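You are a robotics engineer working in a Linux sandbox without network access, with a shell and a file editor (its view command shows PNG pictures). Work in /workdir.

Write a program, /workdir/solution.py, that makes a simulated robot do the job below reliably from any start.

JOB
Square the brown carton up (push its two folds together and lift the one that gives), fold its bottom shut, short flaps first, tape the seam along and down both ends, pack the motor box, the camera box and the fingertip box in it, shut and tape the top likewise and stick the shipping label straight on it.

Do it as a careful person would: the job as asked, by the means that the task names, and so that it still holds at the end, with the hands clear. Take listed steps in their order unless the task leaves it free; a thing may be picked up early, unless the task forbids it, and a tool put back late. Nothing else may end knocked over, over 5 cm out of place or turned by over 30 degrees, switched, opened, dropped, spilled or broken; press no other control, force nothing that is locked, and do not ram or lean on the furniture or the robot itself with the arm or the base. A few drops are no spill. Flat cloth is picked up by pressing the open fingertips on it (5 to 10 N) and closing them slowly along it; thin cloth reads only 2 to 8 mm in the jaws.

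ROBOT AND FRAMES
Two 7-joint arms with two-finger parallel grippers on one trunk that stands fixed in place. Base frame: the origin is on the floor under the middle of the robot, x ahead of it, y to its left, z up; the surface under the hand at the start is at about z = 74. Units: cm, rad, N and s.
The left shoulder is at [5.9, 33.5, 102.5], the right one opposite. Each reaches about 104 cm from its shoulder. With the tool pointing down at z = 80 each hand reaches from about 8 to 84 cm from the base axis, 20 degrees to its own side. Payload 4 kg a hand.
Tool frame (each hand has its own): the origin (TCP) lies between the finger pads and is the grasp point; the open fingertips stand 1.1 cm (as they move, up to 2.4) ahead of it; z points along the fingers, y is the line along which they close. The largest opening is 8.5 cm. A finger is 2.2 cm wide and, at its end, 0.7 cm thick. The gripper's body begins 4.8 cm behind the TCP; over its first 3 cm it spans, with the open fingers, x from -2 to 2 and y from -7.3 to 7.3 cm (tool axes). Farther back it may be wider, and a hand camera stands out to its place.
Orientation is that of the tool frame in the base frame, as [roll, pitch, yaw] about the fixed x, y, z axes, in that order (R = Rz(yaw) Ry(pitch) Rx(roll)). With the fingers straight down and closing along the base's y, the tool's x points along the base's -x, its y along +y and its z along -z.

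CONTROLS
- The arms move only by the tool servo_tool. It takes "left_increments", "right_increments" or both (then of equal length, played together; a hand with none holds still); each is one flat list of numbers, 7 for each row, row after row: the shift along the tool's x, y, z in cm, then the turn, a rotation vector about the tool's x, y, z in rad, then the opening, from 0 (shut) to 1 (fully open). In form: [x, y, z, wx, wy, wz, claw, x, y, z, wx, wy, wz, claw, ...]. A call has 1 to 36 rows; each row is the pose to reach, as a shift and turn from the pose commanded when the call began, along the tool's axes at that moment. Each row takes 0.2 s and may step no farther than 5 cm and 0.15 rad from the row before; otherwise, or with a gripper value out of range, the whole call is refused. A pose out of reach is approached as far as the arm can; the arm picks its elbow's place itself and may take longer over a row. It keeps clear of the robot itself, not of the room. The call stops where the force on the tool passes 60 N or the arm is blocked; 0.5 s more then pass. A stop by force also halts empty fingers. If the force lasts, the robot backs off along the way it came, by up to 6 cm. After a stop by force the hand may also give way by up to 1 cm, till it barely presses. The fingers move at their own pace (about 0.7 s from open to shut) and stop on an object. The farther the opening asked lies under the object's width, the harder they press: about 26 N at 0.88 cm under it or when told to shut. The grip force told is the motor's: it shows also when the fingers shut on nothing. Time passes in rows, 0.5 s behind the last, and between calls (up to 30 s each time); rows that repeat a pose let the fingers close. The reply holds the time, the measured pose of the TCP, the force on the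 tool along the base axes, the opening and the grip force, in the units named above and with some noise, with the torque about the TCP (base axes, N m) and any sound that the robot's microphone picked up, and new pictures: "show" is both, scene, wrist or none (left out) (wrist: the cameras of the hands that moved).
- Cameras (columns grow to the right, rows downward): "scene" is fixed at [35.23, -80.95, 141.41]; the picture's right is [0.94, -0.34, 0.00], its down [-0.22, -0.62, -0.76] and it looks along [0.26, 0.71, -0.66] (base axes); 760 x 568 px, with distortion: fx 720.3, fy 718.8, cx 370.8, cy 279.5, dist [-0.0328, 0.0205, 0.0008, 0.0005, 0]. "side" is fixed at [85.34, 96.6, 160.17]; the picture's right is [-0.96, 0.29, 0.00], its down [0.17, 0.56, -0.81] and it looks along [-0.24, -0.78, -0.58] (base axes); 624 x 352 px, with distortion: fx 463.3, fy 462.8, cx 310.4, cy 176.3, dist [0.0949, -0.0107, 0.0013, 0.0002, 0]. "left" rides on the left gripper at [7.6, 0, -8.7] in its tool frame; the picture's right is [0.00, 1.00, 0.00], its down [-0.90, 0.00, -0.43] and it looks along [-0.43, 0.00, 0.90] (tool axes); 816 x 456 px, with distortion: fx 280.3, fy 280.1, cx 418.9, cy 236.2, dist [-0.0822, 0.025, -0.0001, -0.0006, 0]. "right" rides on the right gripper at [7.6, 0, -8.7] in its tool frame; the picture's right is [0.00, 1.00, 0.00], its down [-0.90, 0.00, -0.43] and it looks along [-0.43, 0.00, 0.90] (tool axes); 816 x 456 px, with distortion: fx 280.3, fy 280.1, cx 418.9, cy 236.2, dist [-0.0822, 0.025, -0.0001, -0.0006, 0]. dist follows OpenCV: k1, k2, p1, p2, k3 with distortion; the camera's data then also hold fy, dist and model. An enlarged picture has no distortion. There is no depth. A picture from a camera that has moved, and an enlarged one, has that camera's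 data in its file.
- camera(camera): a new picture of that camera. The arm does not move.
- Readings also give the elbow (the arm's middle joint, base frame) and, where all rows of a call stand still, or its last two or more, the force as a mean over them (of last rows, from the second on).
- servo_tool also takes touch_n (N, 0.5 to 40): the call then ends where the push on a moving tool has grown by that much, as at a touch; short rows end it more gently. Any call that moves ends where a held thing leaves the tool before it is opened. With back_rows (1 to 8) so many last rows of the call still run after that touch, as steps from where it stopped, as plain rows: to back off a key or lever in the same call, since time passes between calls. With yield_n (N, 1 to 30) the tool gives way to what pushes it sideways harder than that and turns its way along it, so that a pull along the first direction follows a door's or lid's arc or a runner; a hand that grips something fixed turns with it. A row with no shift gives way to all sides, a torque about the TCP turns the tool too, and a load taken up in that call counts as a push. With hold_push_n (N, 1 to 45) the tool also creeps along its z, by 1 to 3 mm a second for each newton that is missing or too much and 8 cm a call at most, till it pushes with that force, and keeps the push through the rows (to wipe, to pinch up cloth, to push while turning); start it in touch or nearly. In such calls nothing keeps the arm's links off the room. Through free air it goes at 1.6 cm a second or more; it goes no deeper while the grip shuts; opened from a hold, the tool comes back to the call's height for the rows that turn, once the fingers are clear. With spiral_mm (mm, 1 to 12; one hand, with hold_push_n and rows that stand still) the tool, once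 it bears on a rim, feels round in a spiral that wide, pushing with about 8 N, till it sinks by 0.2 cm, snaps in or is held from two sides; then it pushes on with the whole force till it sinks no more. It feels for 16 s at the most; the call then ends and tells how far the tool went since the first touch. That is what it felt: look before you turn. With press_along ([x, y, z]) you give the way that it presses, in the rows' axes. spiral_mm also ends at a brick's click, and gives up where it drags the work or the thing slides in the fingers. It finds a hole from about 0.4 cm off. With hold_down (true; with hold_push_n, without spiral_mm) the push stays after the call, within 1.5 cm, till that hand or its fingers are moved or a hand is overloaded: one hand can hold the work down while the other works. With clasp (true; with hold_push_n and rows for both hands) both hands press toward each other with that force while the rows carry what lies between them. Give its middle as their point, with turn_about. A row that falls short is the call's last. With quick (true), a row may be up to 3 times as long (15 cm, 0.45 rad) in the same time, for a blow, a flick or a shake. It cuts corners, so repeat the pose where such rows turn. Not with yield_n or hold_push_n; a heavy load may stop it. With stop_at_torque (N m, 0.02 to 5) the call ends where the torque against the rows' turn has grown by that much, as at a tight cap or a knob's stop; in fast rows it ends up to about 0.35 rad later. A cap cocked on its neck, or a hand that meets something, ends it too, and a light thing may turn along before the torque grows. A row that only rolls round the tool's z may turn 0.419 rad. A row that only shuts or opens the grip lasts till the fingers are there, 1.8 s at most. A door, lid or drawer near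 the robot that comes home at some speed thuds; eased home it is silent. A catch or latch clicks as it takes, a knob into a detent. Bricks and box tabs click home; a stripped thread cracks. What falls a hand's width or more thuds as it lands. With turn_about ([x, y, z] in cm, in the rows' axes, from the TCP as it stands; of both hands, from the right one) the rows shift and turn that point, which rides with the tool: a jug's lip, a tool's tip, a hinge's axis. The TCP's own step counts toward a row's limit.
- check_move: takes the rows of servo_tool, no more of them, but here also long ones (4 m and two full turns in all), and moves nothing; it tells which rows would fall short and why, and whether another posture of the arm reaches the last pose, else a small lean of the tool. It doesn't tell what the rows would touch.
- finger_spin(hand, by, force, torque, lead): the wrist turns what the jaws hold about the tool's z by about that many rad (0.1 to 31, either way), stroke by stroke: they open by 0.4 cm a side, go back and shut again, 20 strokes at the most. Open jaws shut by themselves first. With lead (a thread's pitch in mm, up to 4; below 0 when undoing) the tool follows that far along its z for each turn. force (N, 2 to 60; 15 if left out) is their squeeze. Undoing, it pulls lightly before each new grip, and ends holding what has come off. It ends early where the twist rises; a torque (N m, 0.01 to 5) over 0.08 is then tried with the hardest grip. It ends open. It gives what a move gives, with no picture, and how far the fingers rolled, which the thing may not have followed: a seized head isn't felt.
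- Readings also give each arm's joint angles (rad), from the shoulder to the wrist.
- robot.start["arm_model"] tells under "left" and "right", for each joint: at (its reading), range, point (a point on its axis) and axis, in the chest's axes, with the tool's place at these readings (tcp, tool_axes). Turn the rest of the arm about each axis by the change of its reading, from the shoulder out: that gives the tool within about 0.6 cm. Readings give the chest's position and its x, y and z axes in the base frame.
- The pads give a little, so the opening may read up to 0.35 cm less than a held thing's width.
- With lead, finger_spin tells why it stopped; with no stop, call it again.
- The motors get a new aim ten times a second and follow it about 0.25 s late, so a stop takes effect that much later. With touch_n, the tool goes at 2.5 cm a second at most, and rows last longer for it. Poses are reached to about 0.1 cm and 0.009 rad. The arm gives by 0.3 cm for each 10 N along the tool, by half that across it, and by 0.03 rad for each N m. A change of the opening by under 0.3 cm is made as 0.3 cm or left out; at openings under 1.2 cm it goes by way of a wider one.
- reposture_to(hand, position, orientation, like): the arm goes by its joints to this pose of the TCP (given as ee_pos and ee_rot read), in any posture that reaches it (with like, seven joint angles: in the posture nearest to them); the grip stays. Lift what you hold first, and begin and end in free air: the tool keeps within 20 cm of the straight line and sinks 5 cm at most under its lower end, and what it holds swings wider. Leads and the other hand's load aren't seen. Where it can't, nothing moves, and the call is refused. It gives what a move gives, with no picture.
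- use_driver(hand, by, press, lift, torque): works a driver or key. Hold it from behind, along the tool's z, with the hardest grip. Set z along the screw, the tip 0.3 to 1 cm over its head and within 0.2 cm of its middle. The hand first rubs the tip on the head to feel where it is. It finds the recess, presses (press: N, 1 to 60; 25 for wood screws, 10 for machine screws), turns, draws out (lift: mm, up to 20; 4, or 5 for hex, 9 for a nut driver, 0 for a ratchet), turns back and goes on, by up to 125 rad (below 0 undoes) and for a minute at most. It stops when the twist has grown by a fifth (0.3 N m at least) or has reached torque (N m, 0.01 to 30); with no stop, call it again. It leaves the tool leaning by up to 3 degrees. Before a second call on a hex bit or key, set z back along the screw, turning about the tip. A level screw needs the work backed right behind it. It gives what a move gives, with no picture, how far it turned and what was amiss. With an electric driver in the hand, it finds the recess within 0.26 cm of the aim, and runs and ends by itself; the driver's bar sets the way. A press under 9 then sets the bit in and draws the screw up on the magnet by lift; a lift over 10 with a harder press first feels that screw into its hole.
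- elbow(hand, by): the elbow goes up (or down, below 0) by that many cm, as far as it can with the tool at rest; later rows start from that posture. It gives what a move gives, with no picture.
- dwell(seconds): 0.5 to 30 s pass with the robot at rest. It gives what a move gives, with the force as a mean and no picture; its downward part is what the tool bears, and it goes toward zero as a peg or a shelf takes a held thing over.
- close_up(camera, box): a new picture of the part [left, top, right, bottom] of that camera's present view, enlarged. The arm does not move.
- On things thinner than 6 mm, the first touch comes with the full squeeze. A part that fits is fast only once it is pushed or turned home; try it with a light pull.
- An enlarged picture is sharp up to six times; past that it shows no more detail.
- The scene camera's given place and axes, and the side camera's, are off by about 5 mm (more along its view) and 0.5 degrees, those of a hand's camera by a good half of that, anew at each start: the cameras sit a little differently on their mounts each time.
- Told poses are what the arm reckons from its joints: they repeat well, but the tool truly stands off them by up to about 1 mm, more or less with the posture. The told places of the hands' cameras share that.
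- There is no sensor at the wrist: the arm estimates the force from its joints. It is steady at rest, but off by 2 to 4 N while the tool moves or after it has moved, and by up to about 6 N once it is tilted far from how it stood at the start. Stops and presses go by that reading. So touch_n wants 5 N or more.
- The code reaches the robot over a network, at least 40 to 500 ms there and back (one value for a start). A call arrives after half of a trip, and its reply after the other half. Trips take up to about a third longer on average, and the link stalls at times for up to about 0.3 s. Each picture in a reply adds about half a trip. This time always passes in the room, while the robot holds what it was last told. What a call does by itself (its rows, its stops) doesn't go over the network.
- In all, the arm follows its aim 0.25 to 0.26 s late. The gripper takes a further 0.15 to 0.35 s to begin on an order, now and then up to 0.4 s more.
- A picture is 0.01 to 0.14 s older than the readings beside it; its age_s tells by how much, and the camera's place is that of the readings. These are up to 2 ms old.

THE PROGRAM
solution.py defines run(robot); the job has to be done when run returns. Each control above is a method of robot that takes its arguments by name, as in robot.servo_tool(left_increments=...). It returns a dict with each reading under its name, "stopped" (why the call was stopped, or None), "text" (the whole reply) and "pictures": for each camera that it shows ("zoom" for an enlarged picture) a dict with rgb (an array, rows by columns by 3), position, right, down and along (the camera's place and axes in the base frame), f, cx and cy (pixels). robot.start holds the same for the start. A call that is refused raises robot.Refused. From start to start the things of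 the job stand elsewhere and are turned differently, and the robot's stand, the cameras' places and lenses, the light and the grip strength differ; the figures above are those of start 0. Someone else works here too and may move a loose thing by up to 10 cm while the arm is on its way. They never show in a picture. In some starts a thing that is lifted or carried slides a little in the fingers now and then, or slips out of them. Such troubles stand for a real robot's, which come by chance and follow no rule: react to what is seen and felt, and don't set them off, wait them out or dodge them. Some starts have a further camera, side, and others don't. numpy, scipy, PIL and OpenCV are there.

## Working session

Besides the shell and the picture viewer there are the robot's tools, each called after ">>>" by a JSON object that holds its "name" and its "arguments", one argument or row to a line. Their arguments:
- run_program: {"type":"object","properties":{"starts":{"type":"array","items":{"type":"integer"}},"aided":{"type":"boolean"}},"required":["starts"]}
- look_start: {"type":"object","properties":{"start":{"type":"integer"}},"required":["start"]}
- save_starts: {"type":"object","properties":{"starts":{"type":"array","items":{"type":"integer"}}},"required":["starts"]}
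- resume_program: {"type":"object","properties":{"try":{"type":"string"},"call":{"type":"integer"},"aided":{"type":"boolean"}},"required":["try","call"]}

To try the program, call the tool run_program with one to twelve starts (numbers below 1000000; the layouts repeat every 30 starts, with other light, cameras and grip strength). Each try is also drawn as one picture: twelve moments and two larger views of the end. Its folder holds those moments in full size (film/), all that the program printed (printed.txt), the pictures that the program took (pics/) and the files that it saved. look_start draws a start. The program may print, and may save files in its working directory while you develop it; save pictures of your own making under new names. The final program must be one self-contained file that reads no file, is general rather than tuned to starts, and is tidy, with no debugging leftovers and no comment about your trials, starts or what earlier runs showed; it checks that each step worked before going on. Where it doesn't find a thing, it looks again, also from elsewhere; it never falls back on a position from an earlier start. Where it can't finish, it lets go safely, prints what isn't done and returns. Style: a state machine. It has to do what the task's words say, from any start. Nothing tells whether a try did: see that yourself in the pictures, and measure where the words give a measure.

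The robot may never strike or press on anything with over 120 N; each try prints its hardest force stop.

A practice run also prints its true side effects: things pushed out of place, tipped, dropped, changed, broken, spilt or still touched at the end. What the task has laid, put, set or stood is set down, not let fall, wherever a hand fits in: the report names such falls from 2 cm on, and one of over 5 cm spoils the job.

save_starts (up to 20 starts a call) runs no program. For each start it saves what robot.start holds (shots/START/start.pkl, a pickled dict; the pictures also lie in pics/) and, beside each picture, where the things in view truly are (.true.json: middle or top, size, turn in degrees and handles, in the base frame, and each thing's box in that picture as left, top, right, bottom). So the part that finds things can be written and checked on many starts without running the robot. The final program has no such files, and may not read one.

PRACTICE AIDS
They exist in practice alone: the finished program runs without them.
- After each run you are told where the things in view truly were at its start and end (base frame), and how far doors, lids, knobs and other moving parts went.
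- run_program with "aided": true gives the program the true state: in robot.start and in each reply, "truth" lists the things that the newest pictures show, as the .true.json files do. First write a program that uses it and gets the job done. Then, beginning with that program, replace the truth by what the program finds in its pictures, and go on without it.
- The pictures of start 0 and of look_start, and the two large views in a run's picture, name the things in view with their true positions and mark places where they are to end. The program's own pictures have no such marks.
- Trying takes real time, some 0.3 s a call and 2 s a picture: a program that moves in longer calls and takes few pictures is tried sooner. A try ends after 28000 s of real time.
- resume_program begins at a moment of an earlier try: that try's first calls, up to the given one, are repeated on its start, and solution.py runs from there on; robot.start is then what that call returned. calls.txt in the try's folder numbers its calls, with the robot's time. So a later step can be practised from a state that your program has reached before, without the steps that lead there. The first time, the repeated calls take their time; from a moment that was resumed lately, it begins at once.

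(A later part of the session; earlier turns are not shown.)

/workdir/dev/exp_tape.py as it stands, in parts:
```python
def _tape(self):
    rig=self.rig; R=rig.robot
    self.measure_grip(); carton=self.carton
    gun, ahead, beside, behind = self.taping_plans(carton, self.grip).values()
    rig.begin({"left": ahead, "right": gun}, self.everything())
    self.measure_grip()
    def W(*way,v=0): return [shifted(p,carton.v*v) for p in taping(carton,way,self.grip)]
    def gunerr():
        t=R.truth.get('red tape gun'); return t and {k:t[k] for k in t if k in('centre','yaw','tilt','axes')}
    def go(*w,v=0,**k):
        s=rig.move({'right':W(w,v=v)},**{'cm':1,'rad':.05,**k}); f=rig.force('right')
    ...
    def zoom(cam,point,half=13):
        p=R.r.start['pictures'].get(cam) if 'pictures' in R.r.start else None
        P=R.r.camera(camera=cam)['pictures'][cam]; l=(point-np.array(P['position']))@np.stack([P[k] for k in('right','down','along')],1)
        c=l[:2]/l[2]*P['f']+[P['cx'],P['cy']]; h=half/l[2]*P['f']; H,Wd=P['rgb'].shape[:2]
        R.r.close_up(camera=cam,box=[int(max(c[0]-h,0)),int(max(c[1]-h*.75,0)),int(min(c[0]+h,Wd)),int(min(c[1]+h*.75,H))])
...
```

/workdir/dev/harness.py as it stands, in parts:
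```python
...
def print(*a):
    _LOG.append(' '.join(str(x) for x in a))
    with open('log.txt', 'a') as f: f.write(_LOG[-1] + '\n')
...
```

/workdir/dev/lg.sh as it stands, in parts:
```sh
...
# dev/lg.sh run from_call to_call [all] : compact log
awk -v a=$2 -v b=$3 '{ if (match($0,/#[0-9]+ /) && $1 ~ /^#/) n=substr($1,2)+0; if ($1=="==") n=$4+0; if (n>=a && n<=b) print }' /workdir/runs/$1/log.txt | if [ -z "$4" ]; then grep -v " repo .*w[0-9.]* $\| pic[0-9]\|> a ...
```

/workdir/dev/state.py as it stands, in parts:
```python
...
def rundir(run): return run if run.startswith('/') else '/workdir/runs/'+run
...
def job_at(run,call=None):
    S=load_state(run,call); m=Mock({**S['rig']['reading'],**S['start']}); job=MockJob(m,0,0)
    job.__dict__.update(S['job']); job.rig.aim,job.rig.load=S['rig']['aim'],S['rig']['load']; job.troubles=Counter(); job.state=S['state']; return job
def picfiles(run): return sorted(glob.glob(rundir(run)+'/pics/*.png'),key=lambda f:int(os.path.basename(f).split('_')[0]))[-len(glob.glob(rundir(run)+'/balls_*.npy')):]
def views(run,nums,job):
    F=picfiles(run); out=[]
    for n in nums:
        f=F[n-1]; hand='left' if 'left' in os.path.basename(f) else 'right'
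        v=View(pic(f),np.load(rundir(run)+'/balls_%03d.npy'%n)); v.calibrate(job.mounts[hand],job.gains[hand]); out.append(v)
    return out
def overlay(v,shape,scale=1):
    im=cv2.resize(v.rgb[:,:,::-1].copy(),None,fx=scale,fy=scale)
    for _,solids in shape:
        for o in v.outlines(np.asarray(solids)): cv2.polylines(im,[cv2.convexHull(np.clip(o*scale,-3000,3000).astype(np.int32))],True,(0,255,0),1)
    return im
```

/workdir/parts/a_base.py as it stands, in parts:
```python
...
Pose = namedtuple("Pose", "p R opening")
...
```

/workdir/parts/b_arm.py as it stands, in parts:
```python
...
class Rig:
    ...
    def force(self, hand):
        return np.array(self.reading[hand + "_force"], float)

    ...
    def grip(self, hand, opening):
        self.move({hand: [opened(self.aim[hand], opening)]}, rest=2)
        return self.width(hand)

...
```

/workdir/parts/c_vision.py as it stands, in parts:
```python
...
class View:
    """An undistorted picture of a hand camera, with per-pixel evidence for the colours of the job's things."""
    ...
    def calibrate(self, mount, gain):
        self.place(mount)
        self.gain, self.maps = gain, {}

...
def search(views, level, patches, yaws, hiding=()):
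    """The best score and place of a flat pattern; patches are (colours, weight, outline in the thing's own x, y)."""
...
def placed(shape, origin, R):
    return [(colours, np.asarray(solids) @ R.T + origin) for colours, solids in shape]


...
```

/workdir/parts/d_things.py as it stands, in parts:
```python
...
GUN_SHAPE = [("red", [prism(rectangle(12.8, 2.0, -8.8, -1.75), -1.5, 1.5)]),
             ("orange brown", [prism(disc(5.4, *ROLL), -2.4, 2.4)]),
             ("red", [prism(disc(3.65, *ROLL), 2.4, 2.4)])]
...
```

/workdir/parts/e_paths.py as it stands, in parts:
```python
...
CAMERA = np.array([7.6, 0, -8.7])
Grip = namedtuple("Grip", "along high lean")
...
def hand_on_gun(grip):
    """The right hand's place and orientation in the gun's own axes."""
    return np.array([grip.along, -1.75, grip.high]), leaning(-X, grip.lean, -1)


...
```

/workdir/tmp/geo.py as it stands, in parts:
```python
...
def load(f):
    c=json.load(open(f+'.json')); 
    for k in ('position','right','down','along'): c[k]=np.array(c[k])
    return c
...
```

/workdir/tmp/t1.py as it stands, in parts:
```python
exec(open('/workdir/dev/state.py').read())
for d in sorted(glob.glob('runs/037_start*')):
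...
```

View /workdir/tmp/v.png

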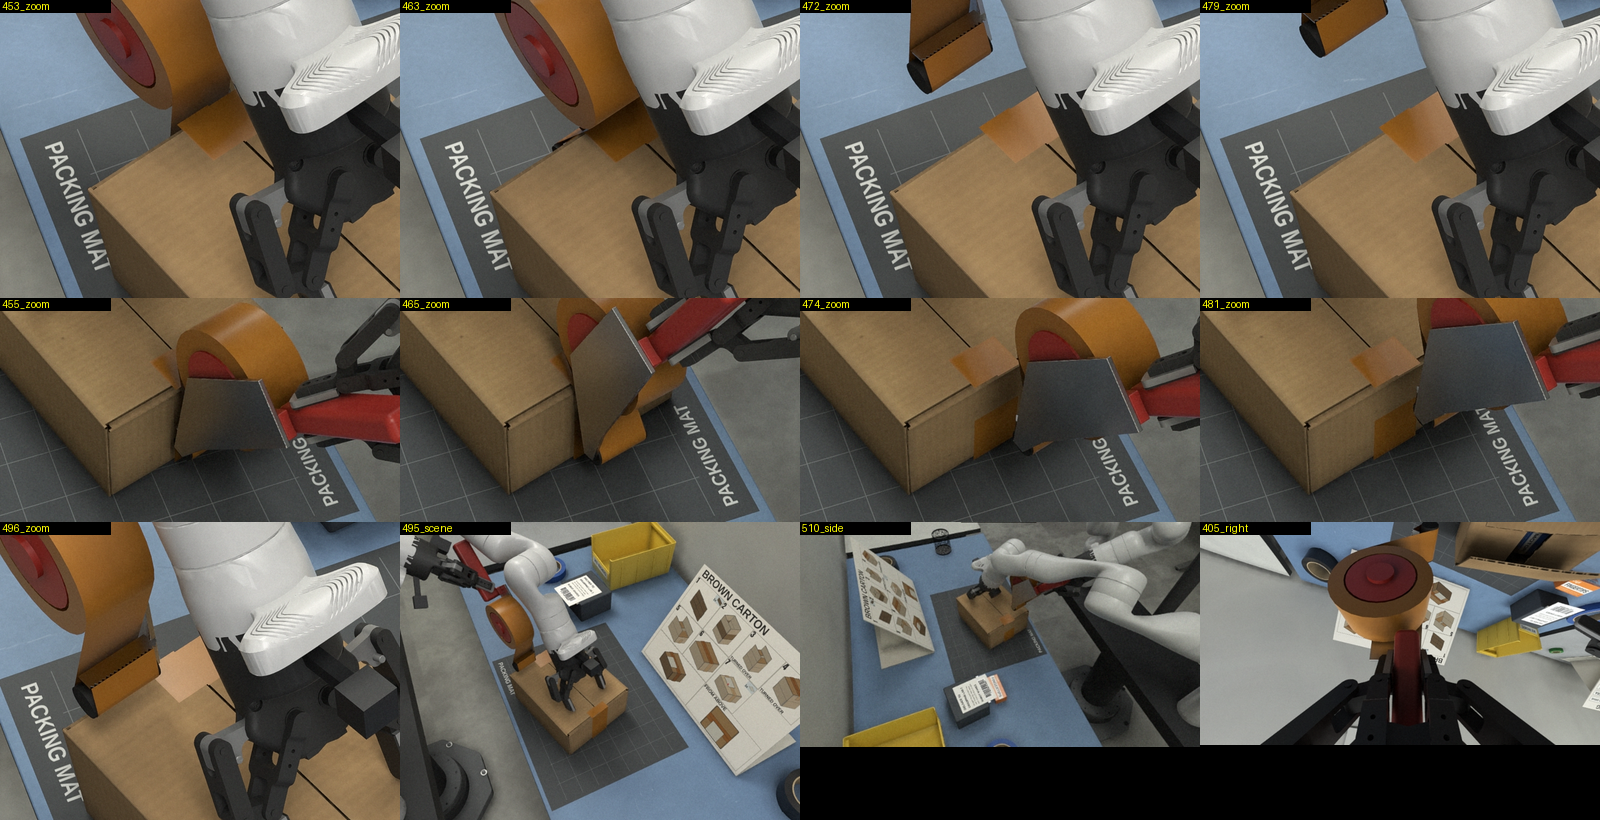

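```bash
cd /workdir
cat > tmp/g1.py <<'E'
exec(open('/workdir/dev/state.py').read())
import re
def grip_cases():
    out=[]
    for run in ('041_start0','041_start7','041_start17','042_start7','043_start7'):
        L=open(rundir(run)+'/log.txt').read().split('\n')
        job=job_at(run)
        for i,l in enumerate(L):
            if 'measure_grip' in l:
                n=int(re.search(r'pic(\d+)',L[i-1]).group(1))
                F=[f for f in sorted(glob.glob(rundir(run)+'/pics/*.png')) if re.search('left|right',f)][-len(glob.glob(rundir(run)+'/balls_*.npy')):]
                P=pic(F[n-1]); v=View(P,np.load(rundir(run)+'/balls_%03d.npy'%n)); v.calibrate(job.mounts['right'],job.gains['right'])
                # tool pose from told camera pose
                A=np.stack([P[k] for k in('right','down','along')],1); T=np.array([[0,1,0],[-.9,0,-.43],[-.43,0,.9]]).T; T=Rotation.from_matrix(T).as_matrix()
                R=A@T.T; pose=Pose(np.array(P['position'])-R@CAMERA,R,.25)
                out.append((run,n,v,pose,Grip(*map(float,re.search(r'Grip\((.*)\)',l).group(1).split()))))
    return out
def shp(pose,grip,S=None):
    p,R=hand_on_gun(grip); return placed(S or GUN_SHAPE,pose.p-pose.R@R.T@p,pose.R@R.T)
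if __name__=='m' and len(_argv)>1:
    C=grip_cases(); ims=[]
    for k,(run,n,v,pose,g) in enumerate(C): print(k,run,n,g)
    for k in map(int,_argv[1:]):
        run,n,v,pose,g=C[k]; im=overlay(v,shp(pose,g),2)[0:700,500:1100]; cv2.putText(im,'%d %s'%(k,tuple(g)),(5,20),0,.7,(0,255,255),2); ims.append(im)
    cv2.imwrite('/workdir/tmp/v.png',cv2.resize(np.vstack([np.hstack(ims[:3]),np.hstack(ims[3:6])]),None,fx=.75,fy=.75,interpolation=cv2.INTER_AREA))
E
python3 tmp/g1.py 0 5 11 17 18 19 | tr '\n' ';'
```

```text
0 041_start0 45 Grip(along=-6.0, high=0.7, lean=45.0);1 041_start0 47 Grip(along=-6.2, high=0.8, lean=45.5);2 041_start0 48 Grip(along=-6.2, high=0.7, lean=45.5);3 041_start0 49 Grip(along=-6.2, high=1.1, lean=45.8);4 041_start7 45 Grip(along=-6.2, high=1.1, lean=45.8);5 041_start7 47 Grip(along=-6.2, high=1.1, lean=45.8);6 041_start7 48 Grip(along=-6.5, high=0.8, lean=45.8);7 041_start7 49 Grip(along=-6.5, high=1.2, lean=46.0);8 041_start17 49 Grip(along=-6.0, high=0.8, lean=46.0);9 041_start17 51 Grip(along=-6.1, high=0.7, lean=46.0);10 041_start17 52 Grip(along=-6.0, high=0.4, lean=46.0);11 041_start17 53 Grip(along=-4.2, high=-1.6, lean=23.2);12 042_start7 17 Grip(along=-6.2, high=1.3, lean=45.2);13 042_start7 19 Grip(along=-6.2, high=1.2, lean=45.8);14 042_start7 20 Grip(along=-6.2, high=0.8, lean=45.8);15 042_start7 22 Grip(along=-6.2, high=0.8, lean=46.0);16 042_start7 23 Grip(along=-6.2, high=0.7, lean=46.0);17 042_start7 24 Grip(along=-6.3, high=1.1, lean=55.0);18 043_start7 1 Grip(along=-6.1, high=1.3, lean=45.2);19 043_start7 2 Grip(along=-6.5, high=1.2, lean=49.2);
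```

View /workdir/tmp/v.png

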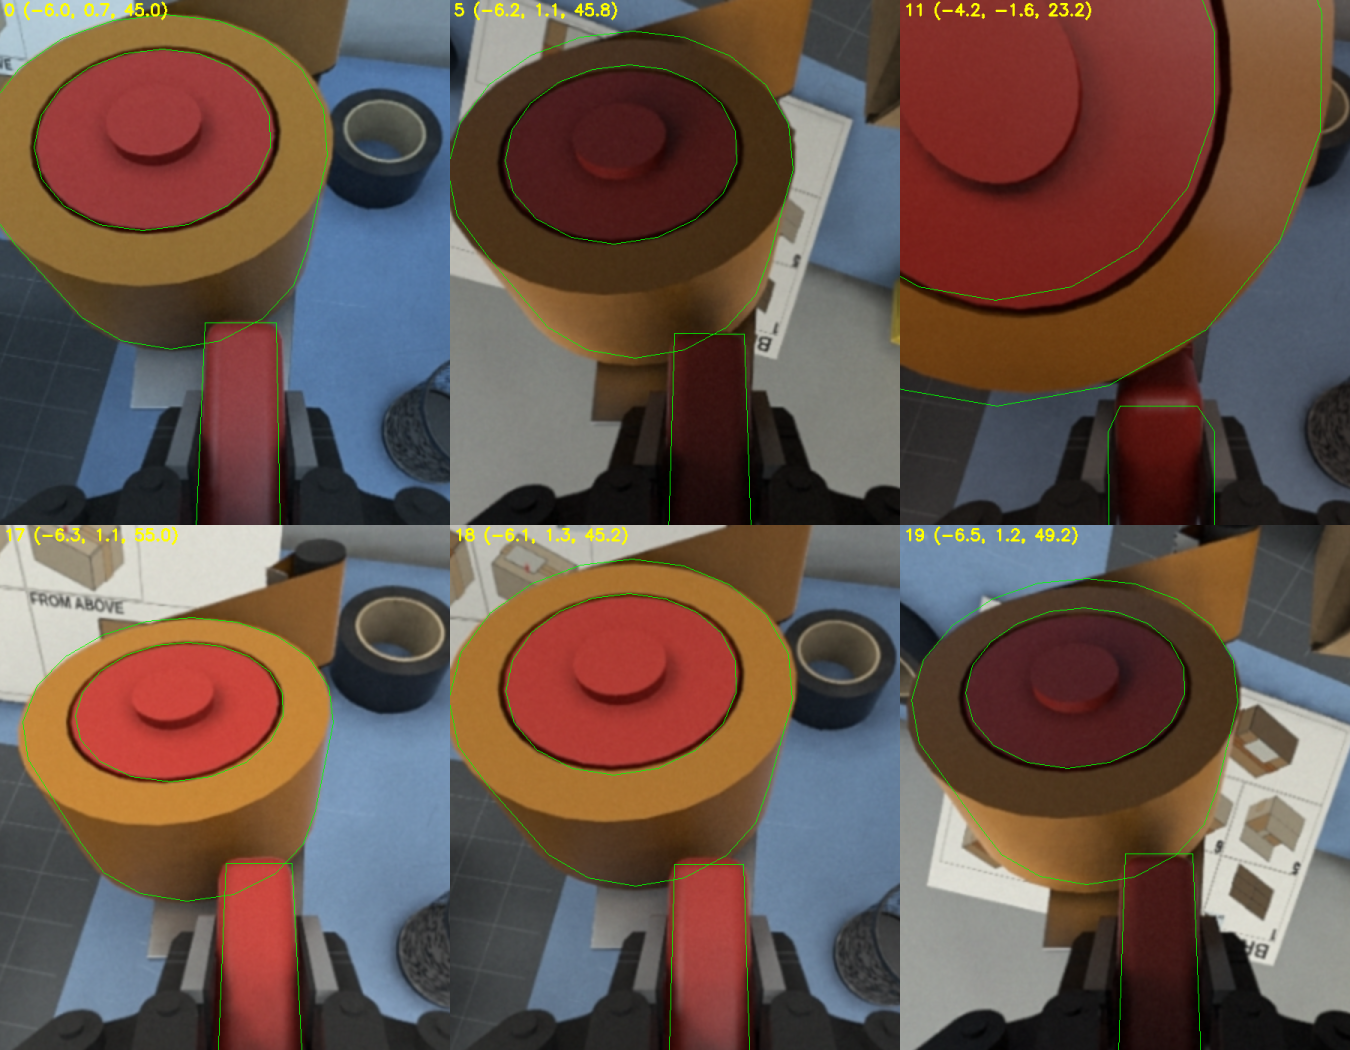

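```bash
cd /workdir
cp -r parts parts_042 && grep -n "short" parts/*.py dev/mock.py dev/harness.py | grep -v "short=[01]\.\|short_\|fell short" | cut -c1-170; cat dev/load.py; cat dev/mk2.sh
```

```text
parts/a_base.py:90:    """The pose that puts the fingertips, or a place `short` behind them, at a point."""
parts/a_base.py:91:    return Pose(point - R[:, 2] * (finger_reach(opening) - short), R, opening)
parts/d_things.py:5:class Carton(namedtuple("Carton", "x y yaw roll skew short near far sealed")):
parts/d_things.py:8:    skew is the angle between its walls. short, near and far are the angles, from straight to shut at 90,
parts/d_things.py:34:        worked = np.array([self.far, self.near, self.short, self.short] if self.sealed else [self.near, self.far, self.short, self.short])
parts/e_paths.py:30:    return shifted(tips_at(point, R, opening, short), -R[:, 0] * 1.1 * np.sign(R[:, 0] @ towards))
parts/e_paths.py:139:def on_flap(hinge, out, angle, radius, R, short):
parts/e_paths.py:141:    return tips_at(hinge + (Z * cos(angle) - out * sin(angle)) * radius + (out * cos(angle) + Z * sin(angle)) * 1.35, R, short=short)
parts/e_paths.py:145:    """A fingertip folds a short flap that far in, so that its crease takes a set."""
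parts/e_paths.py:167:    """The open right hand presses both short flaps down, on the far half of the opening."""
parts/f_job.py:341:            return "pack" if self.carton.sealed else "fold_short"
parts/f_job.py:361:    def fold_short(self):
parts/f_job.py:362:        """Folds both short flaps at once, so that the carton stays put; the bottom's so far that they stay in."""
parts/f_job.py:364:        self.watch(short=15)
parts/f_job.py:365:        if self.carton.short > (52 if sealed else 88):
parts/f_job.py:373:        self.carton = self.carton._replace(short=61 if sealed else 95)
parts/f_job.py:375:        return "fold_short"
parts/f_job.py:385:        """Folds both long flaps at once over the short ones."""
parts/f_job.py:400:        """Plans for the left hand at the near flap, the right one on the short flaps, and the right one at the far flap."""
parts/f_job.py:408:        """The right hand holds the short flaps down while the left folds and pins the near flap; then it folds the far one."""
parts/f_job.py:420:        self.carton = carton._replace(short=90, near=90)
parts/f_job.py:427:        self.carton = carton._replace(short=70, near=50, far=50)
parts/f_job.py:486:        self.carton = carton._replace(short=90, near=90, far=90)
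parts/f_job.py:561:        self.carton = self.carton._replace(sealed=True, short=0, near=0, far=0)
parts/f_job.py:606:            return "fold_short"
dev/harness.py:32:_STATES = {'survey', 'place_flat', 'open_up', 'square', 'turn', 'fold_short', 'fold_bottom', 'fold_top', 'fetch_gun', 'tape', 'return_gun', 'check_tape'
dev/harness.py:36:def _short(t): return '%s(%s)' % (type(t).__name__, ' '.join('%.1f' % v for v in t)) if t is not None else None
dev/harness.py:69:        return '%s %s %s true %s' % (n, r, _short(job.places.get(n) or job.packed.get(n)), t and (_r(t['centre']), t['yaw']))
dev/harness.py:70:    after('watch', lambda r, *a: '%s true %s' % (_short(job.carton), _truth_carton(spy)))
dev/harness.py:72:    after('station', lambda r, *a: _short(r)); after('measure_grip', lambda r, *a: '%s %s' % (r, _short(job.grip)))
dev/harness.py:76:        a = agree(m, state); print('  > agreement %.2f %s' % (a, _short(state))); return a
dev/harness.py:86:                r = f(*a, **k); print('  >', fn, _r(r, 2) if isinstance(r, np.ndarray) else r.front if isinstance(r, Bench) else _short(r) if isinstance
import pickle,json,glob,re,sys,time,os
for f in sorted(glob.glob('/workdir/parts/[a-z]_*.py')): exec(compile(open(f).read(),f,'exec'))
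sys.path.insert(0,'/workdir/tmp')
def pic(path):
    d=json.load(open(path[:-4]+'.json')); d['rgb']=cv2.imread(path)[:,:,::-1].copy(); return d
def start_of(s): return pickle.load(open(f'/workdir/shots/{s}/start.pkl','rb'))
def truth(s):
    T={}
    for f in glob.glob(f'/workdir/shots/{s%30}/pics/*.true.json'):
        for t in json.load(open(f))['things']: T[t['name']]=t
    return T
def survey037(s):
    class R_: start=start_of(s)
    rig=Rig(R_); d=f'/workdir/runs/037_start{s}'
    Q=[np.array(re.findall(r'\[(.*?)\]',l)[1].split(),float) for l in open(d+'/printed.txt') if l.startswith(('left','right'))]
    B=[np.vstack([rig.balls(h) for h in HANDS])]+[np.vstack([rig.arms['left'].balls(Q[k],1.),rig.arms['right'].balls(Q[k+1],1.)]) for k in (0,2)]
    return {h:[View(pic(p),b) for p,b in zip(sorted(glob.glob(d+f'/pics/*_{h}.png')),B)] for h in HANDS}
#!/bin/bash
# dev/mk2.sh seeds... : runs the mock on two cores; env STOP WHY WLIM LIM
cd /workdir; export OMP_NUM_THREADS=1; A=(); B=(); i=0
for s in "$@"; do if (( i++ % 2 )); then B+=($s); else A+=($s); fi; done
python3 dev/mock.py "${A[@]}" > tmp/mA.txt 2>&1 & python3 dev/mock.py "${B[@]}" > tmp/mB.txt 2>&1; wait
cat tmp/mA.txt tmp/mB.txt | sed 's/Not done: [a-z ,]*\.//; s/The carton is packed.*/OK/' | tr '\n' '~' | sed 's/~ *~/~/g; s/~   \([^wp]\)/ \1/g; s/~   p\([^a]\)/ p\1/g; s/~   pac/ pac/g' | tr '~' '\n'
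```

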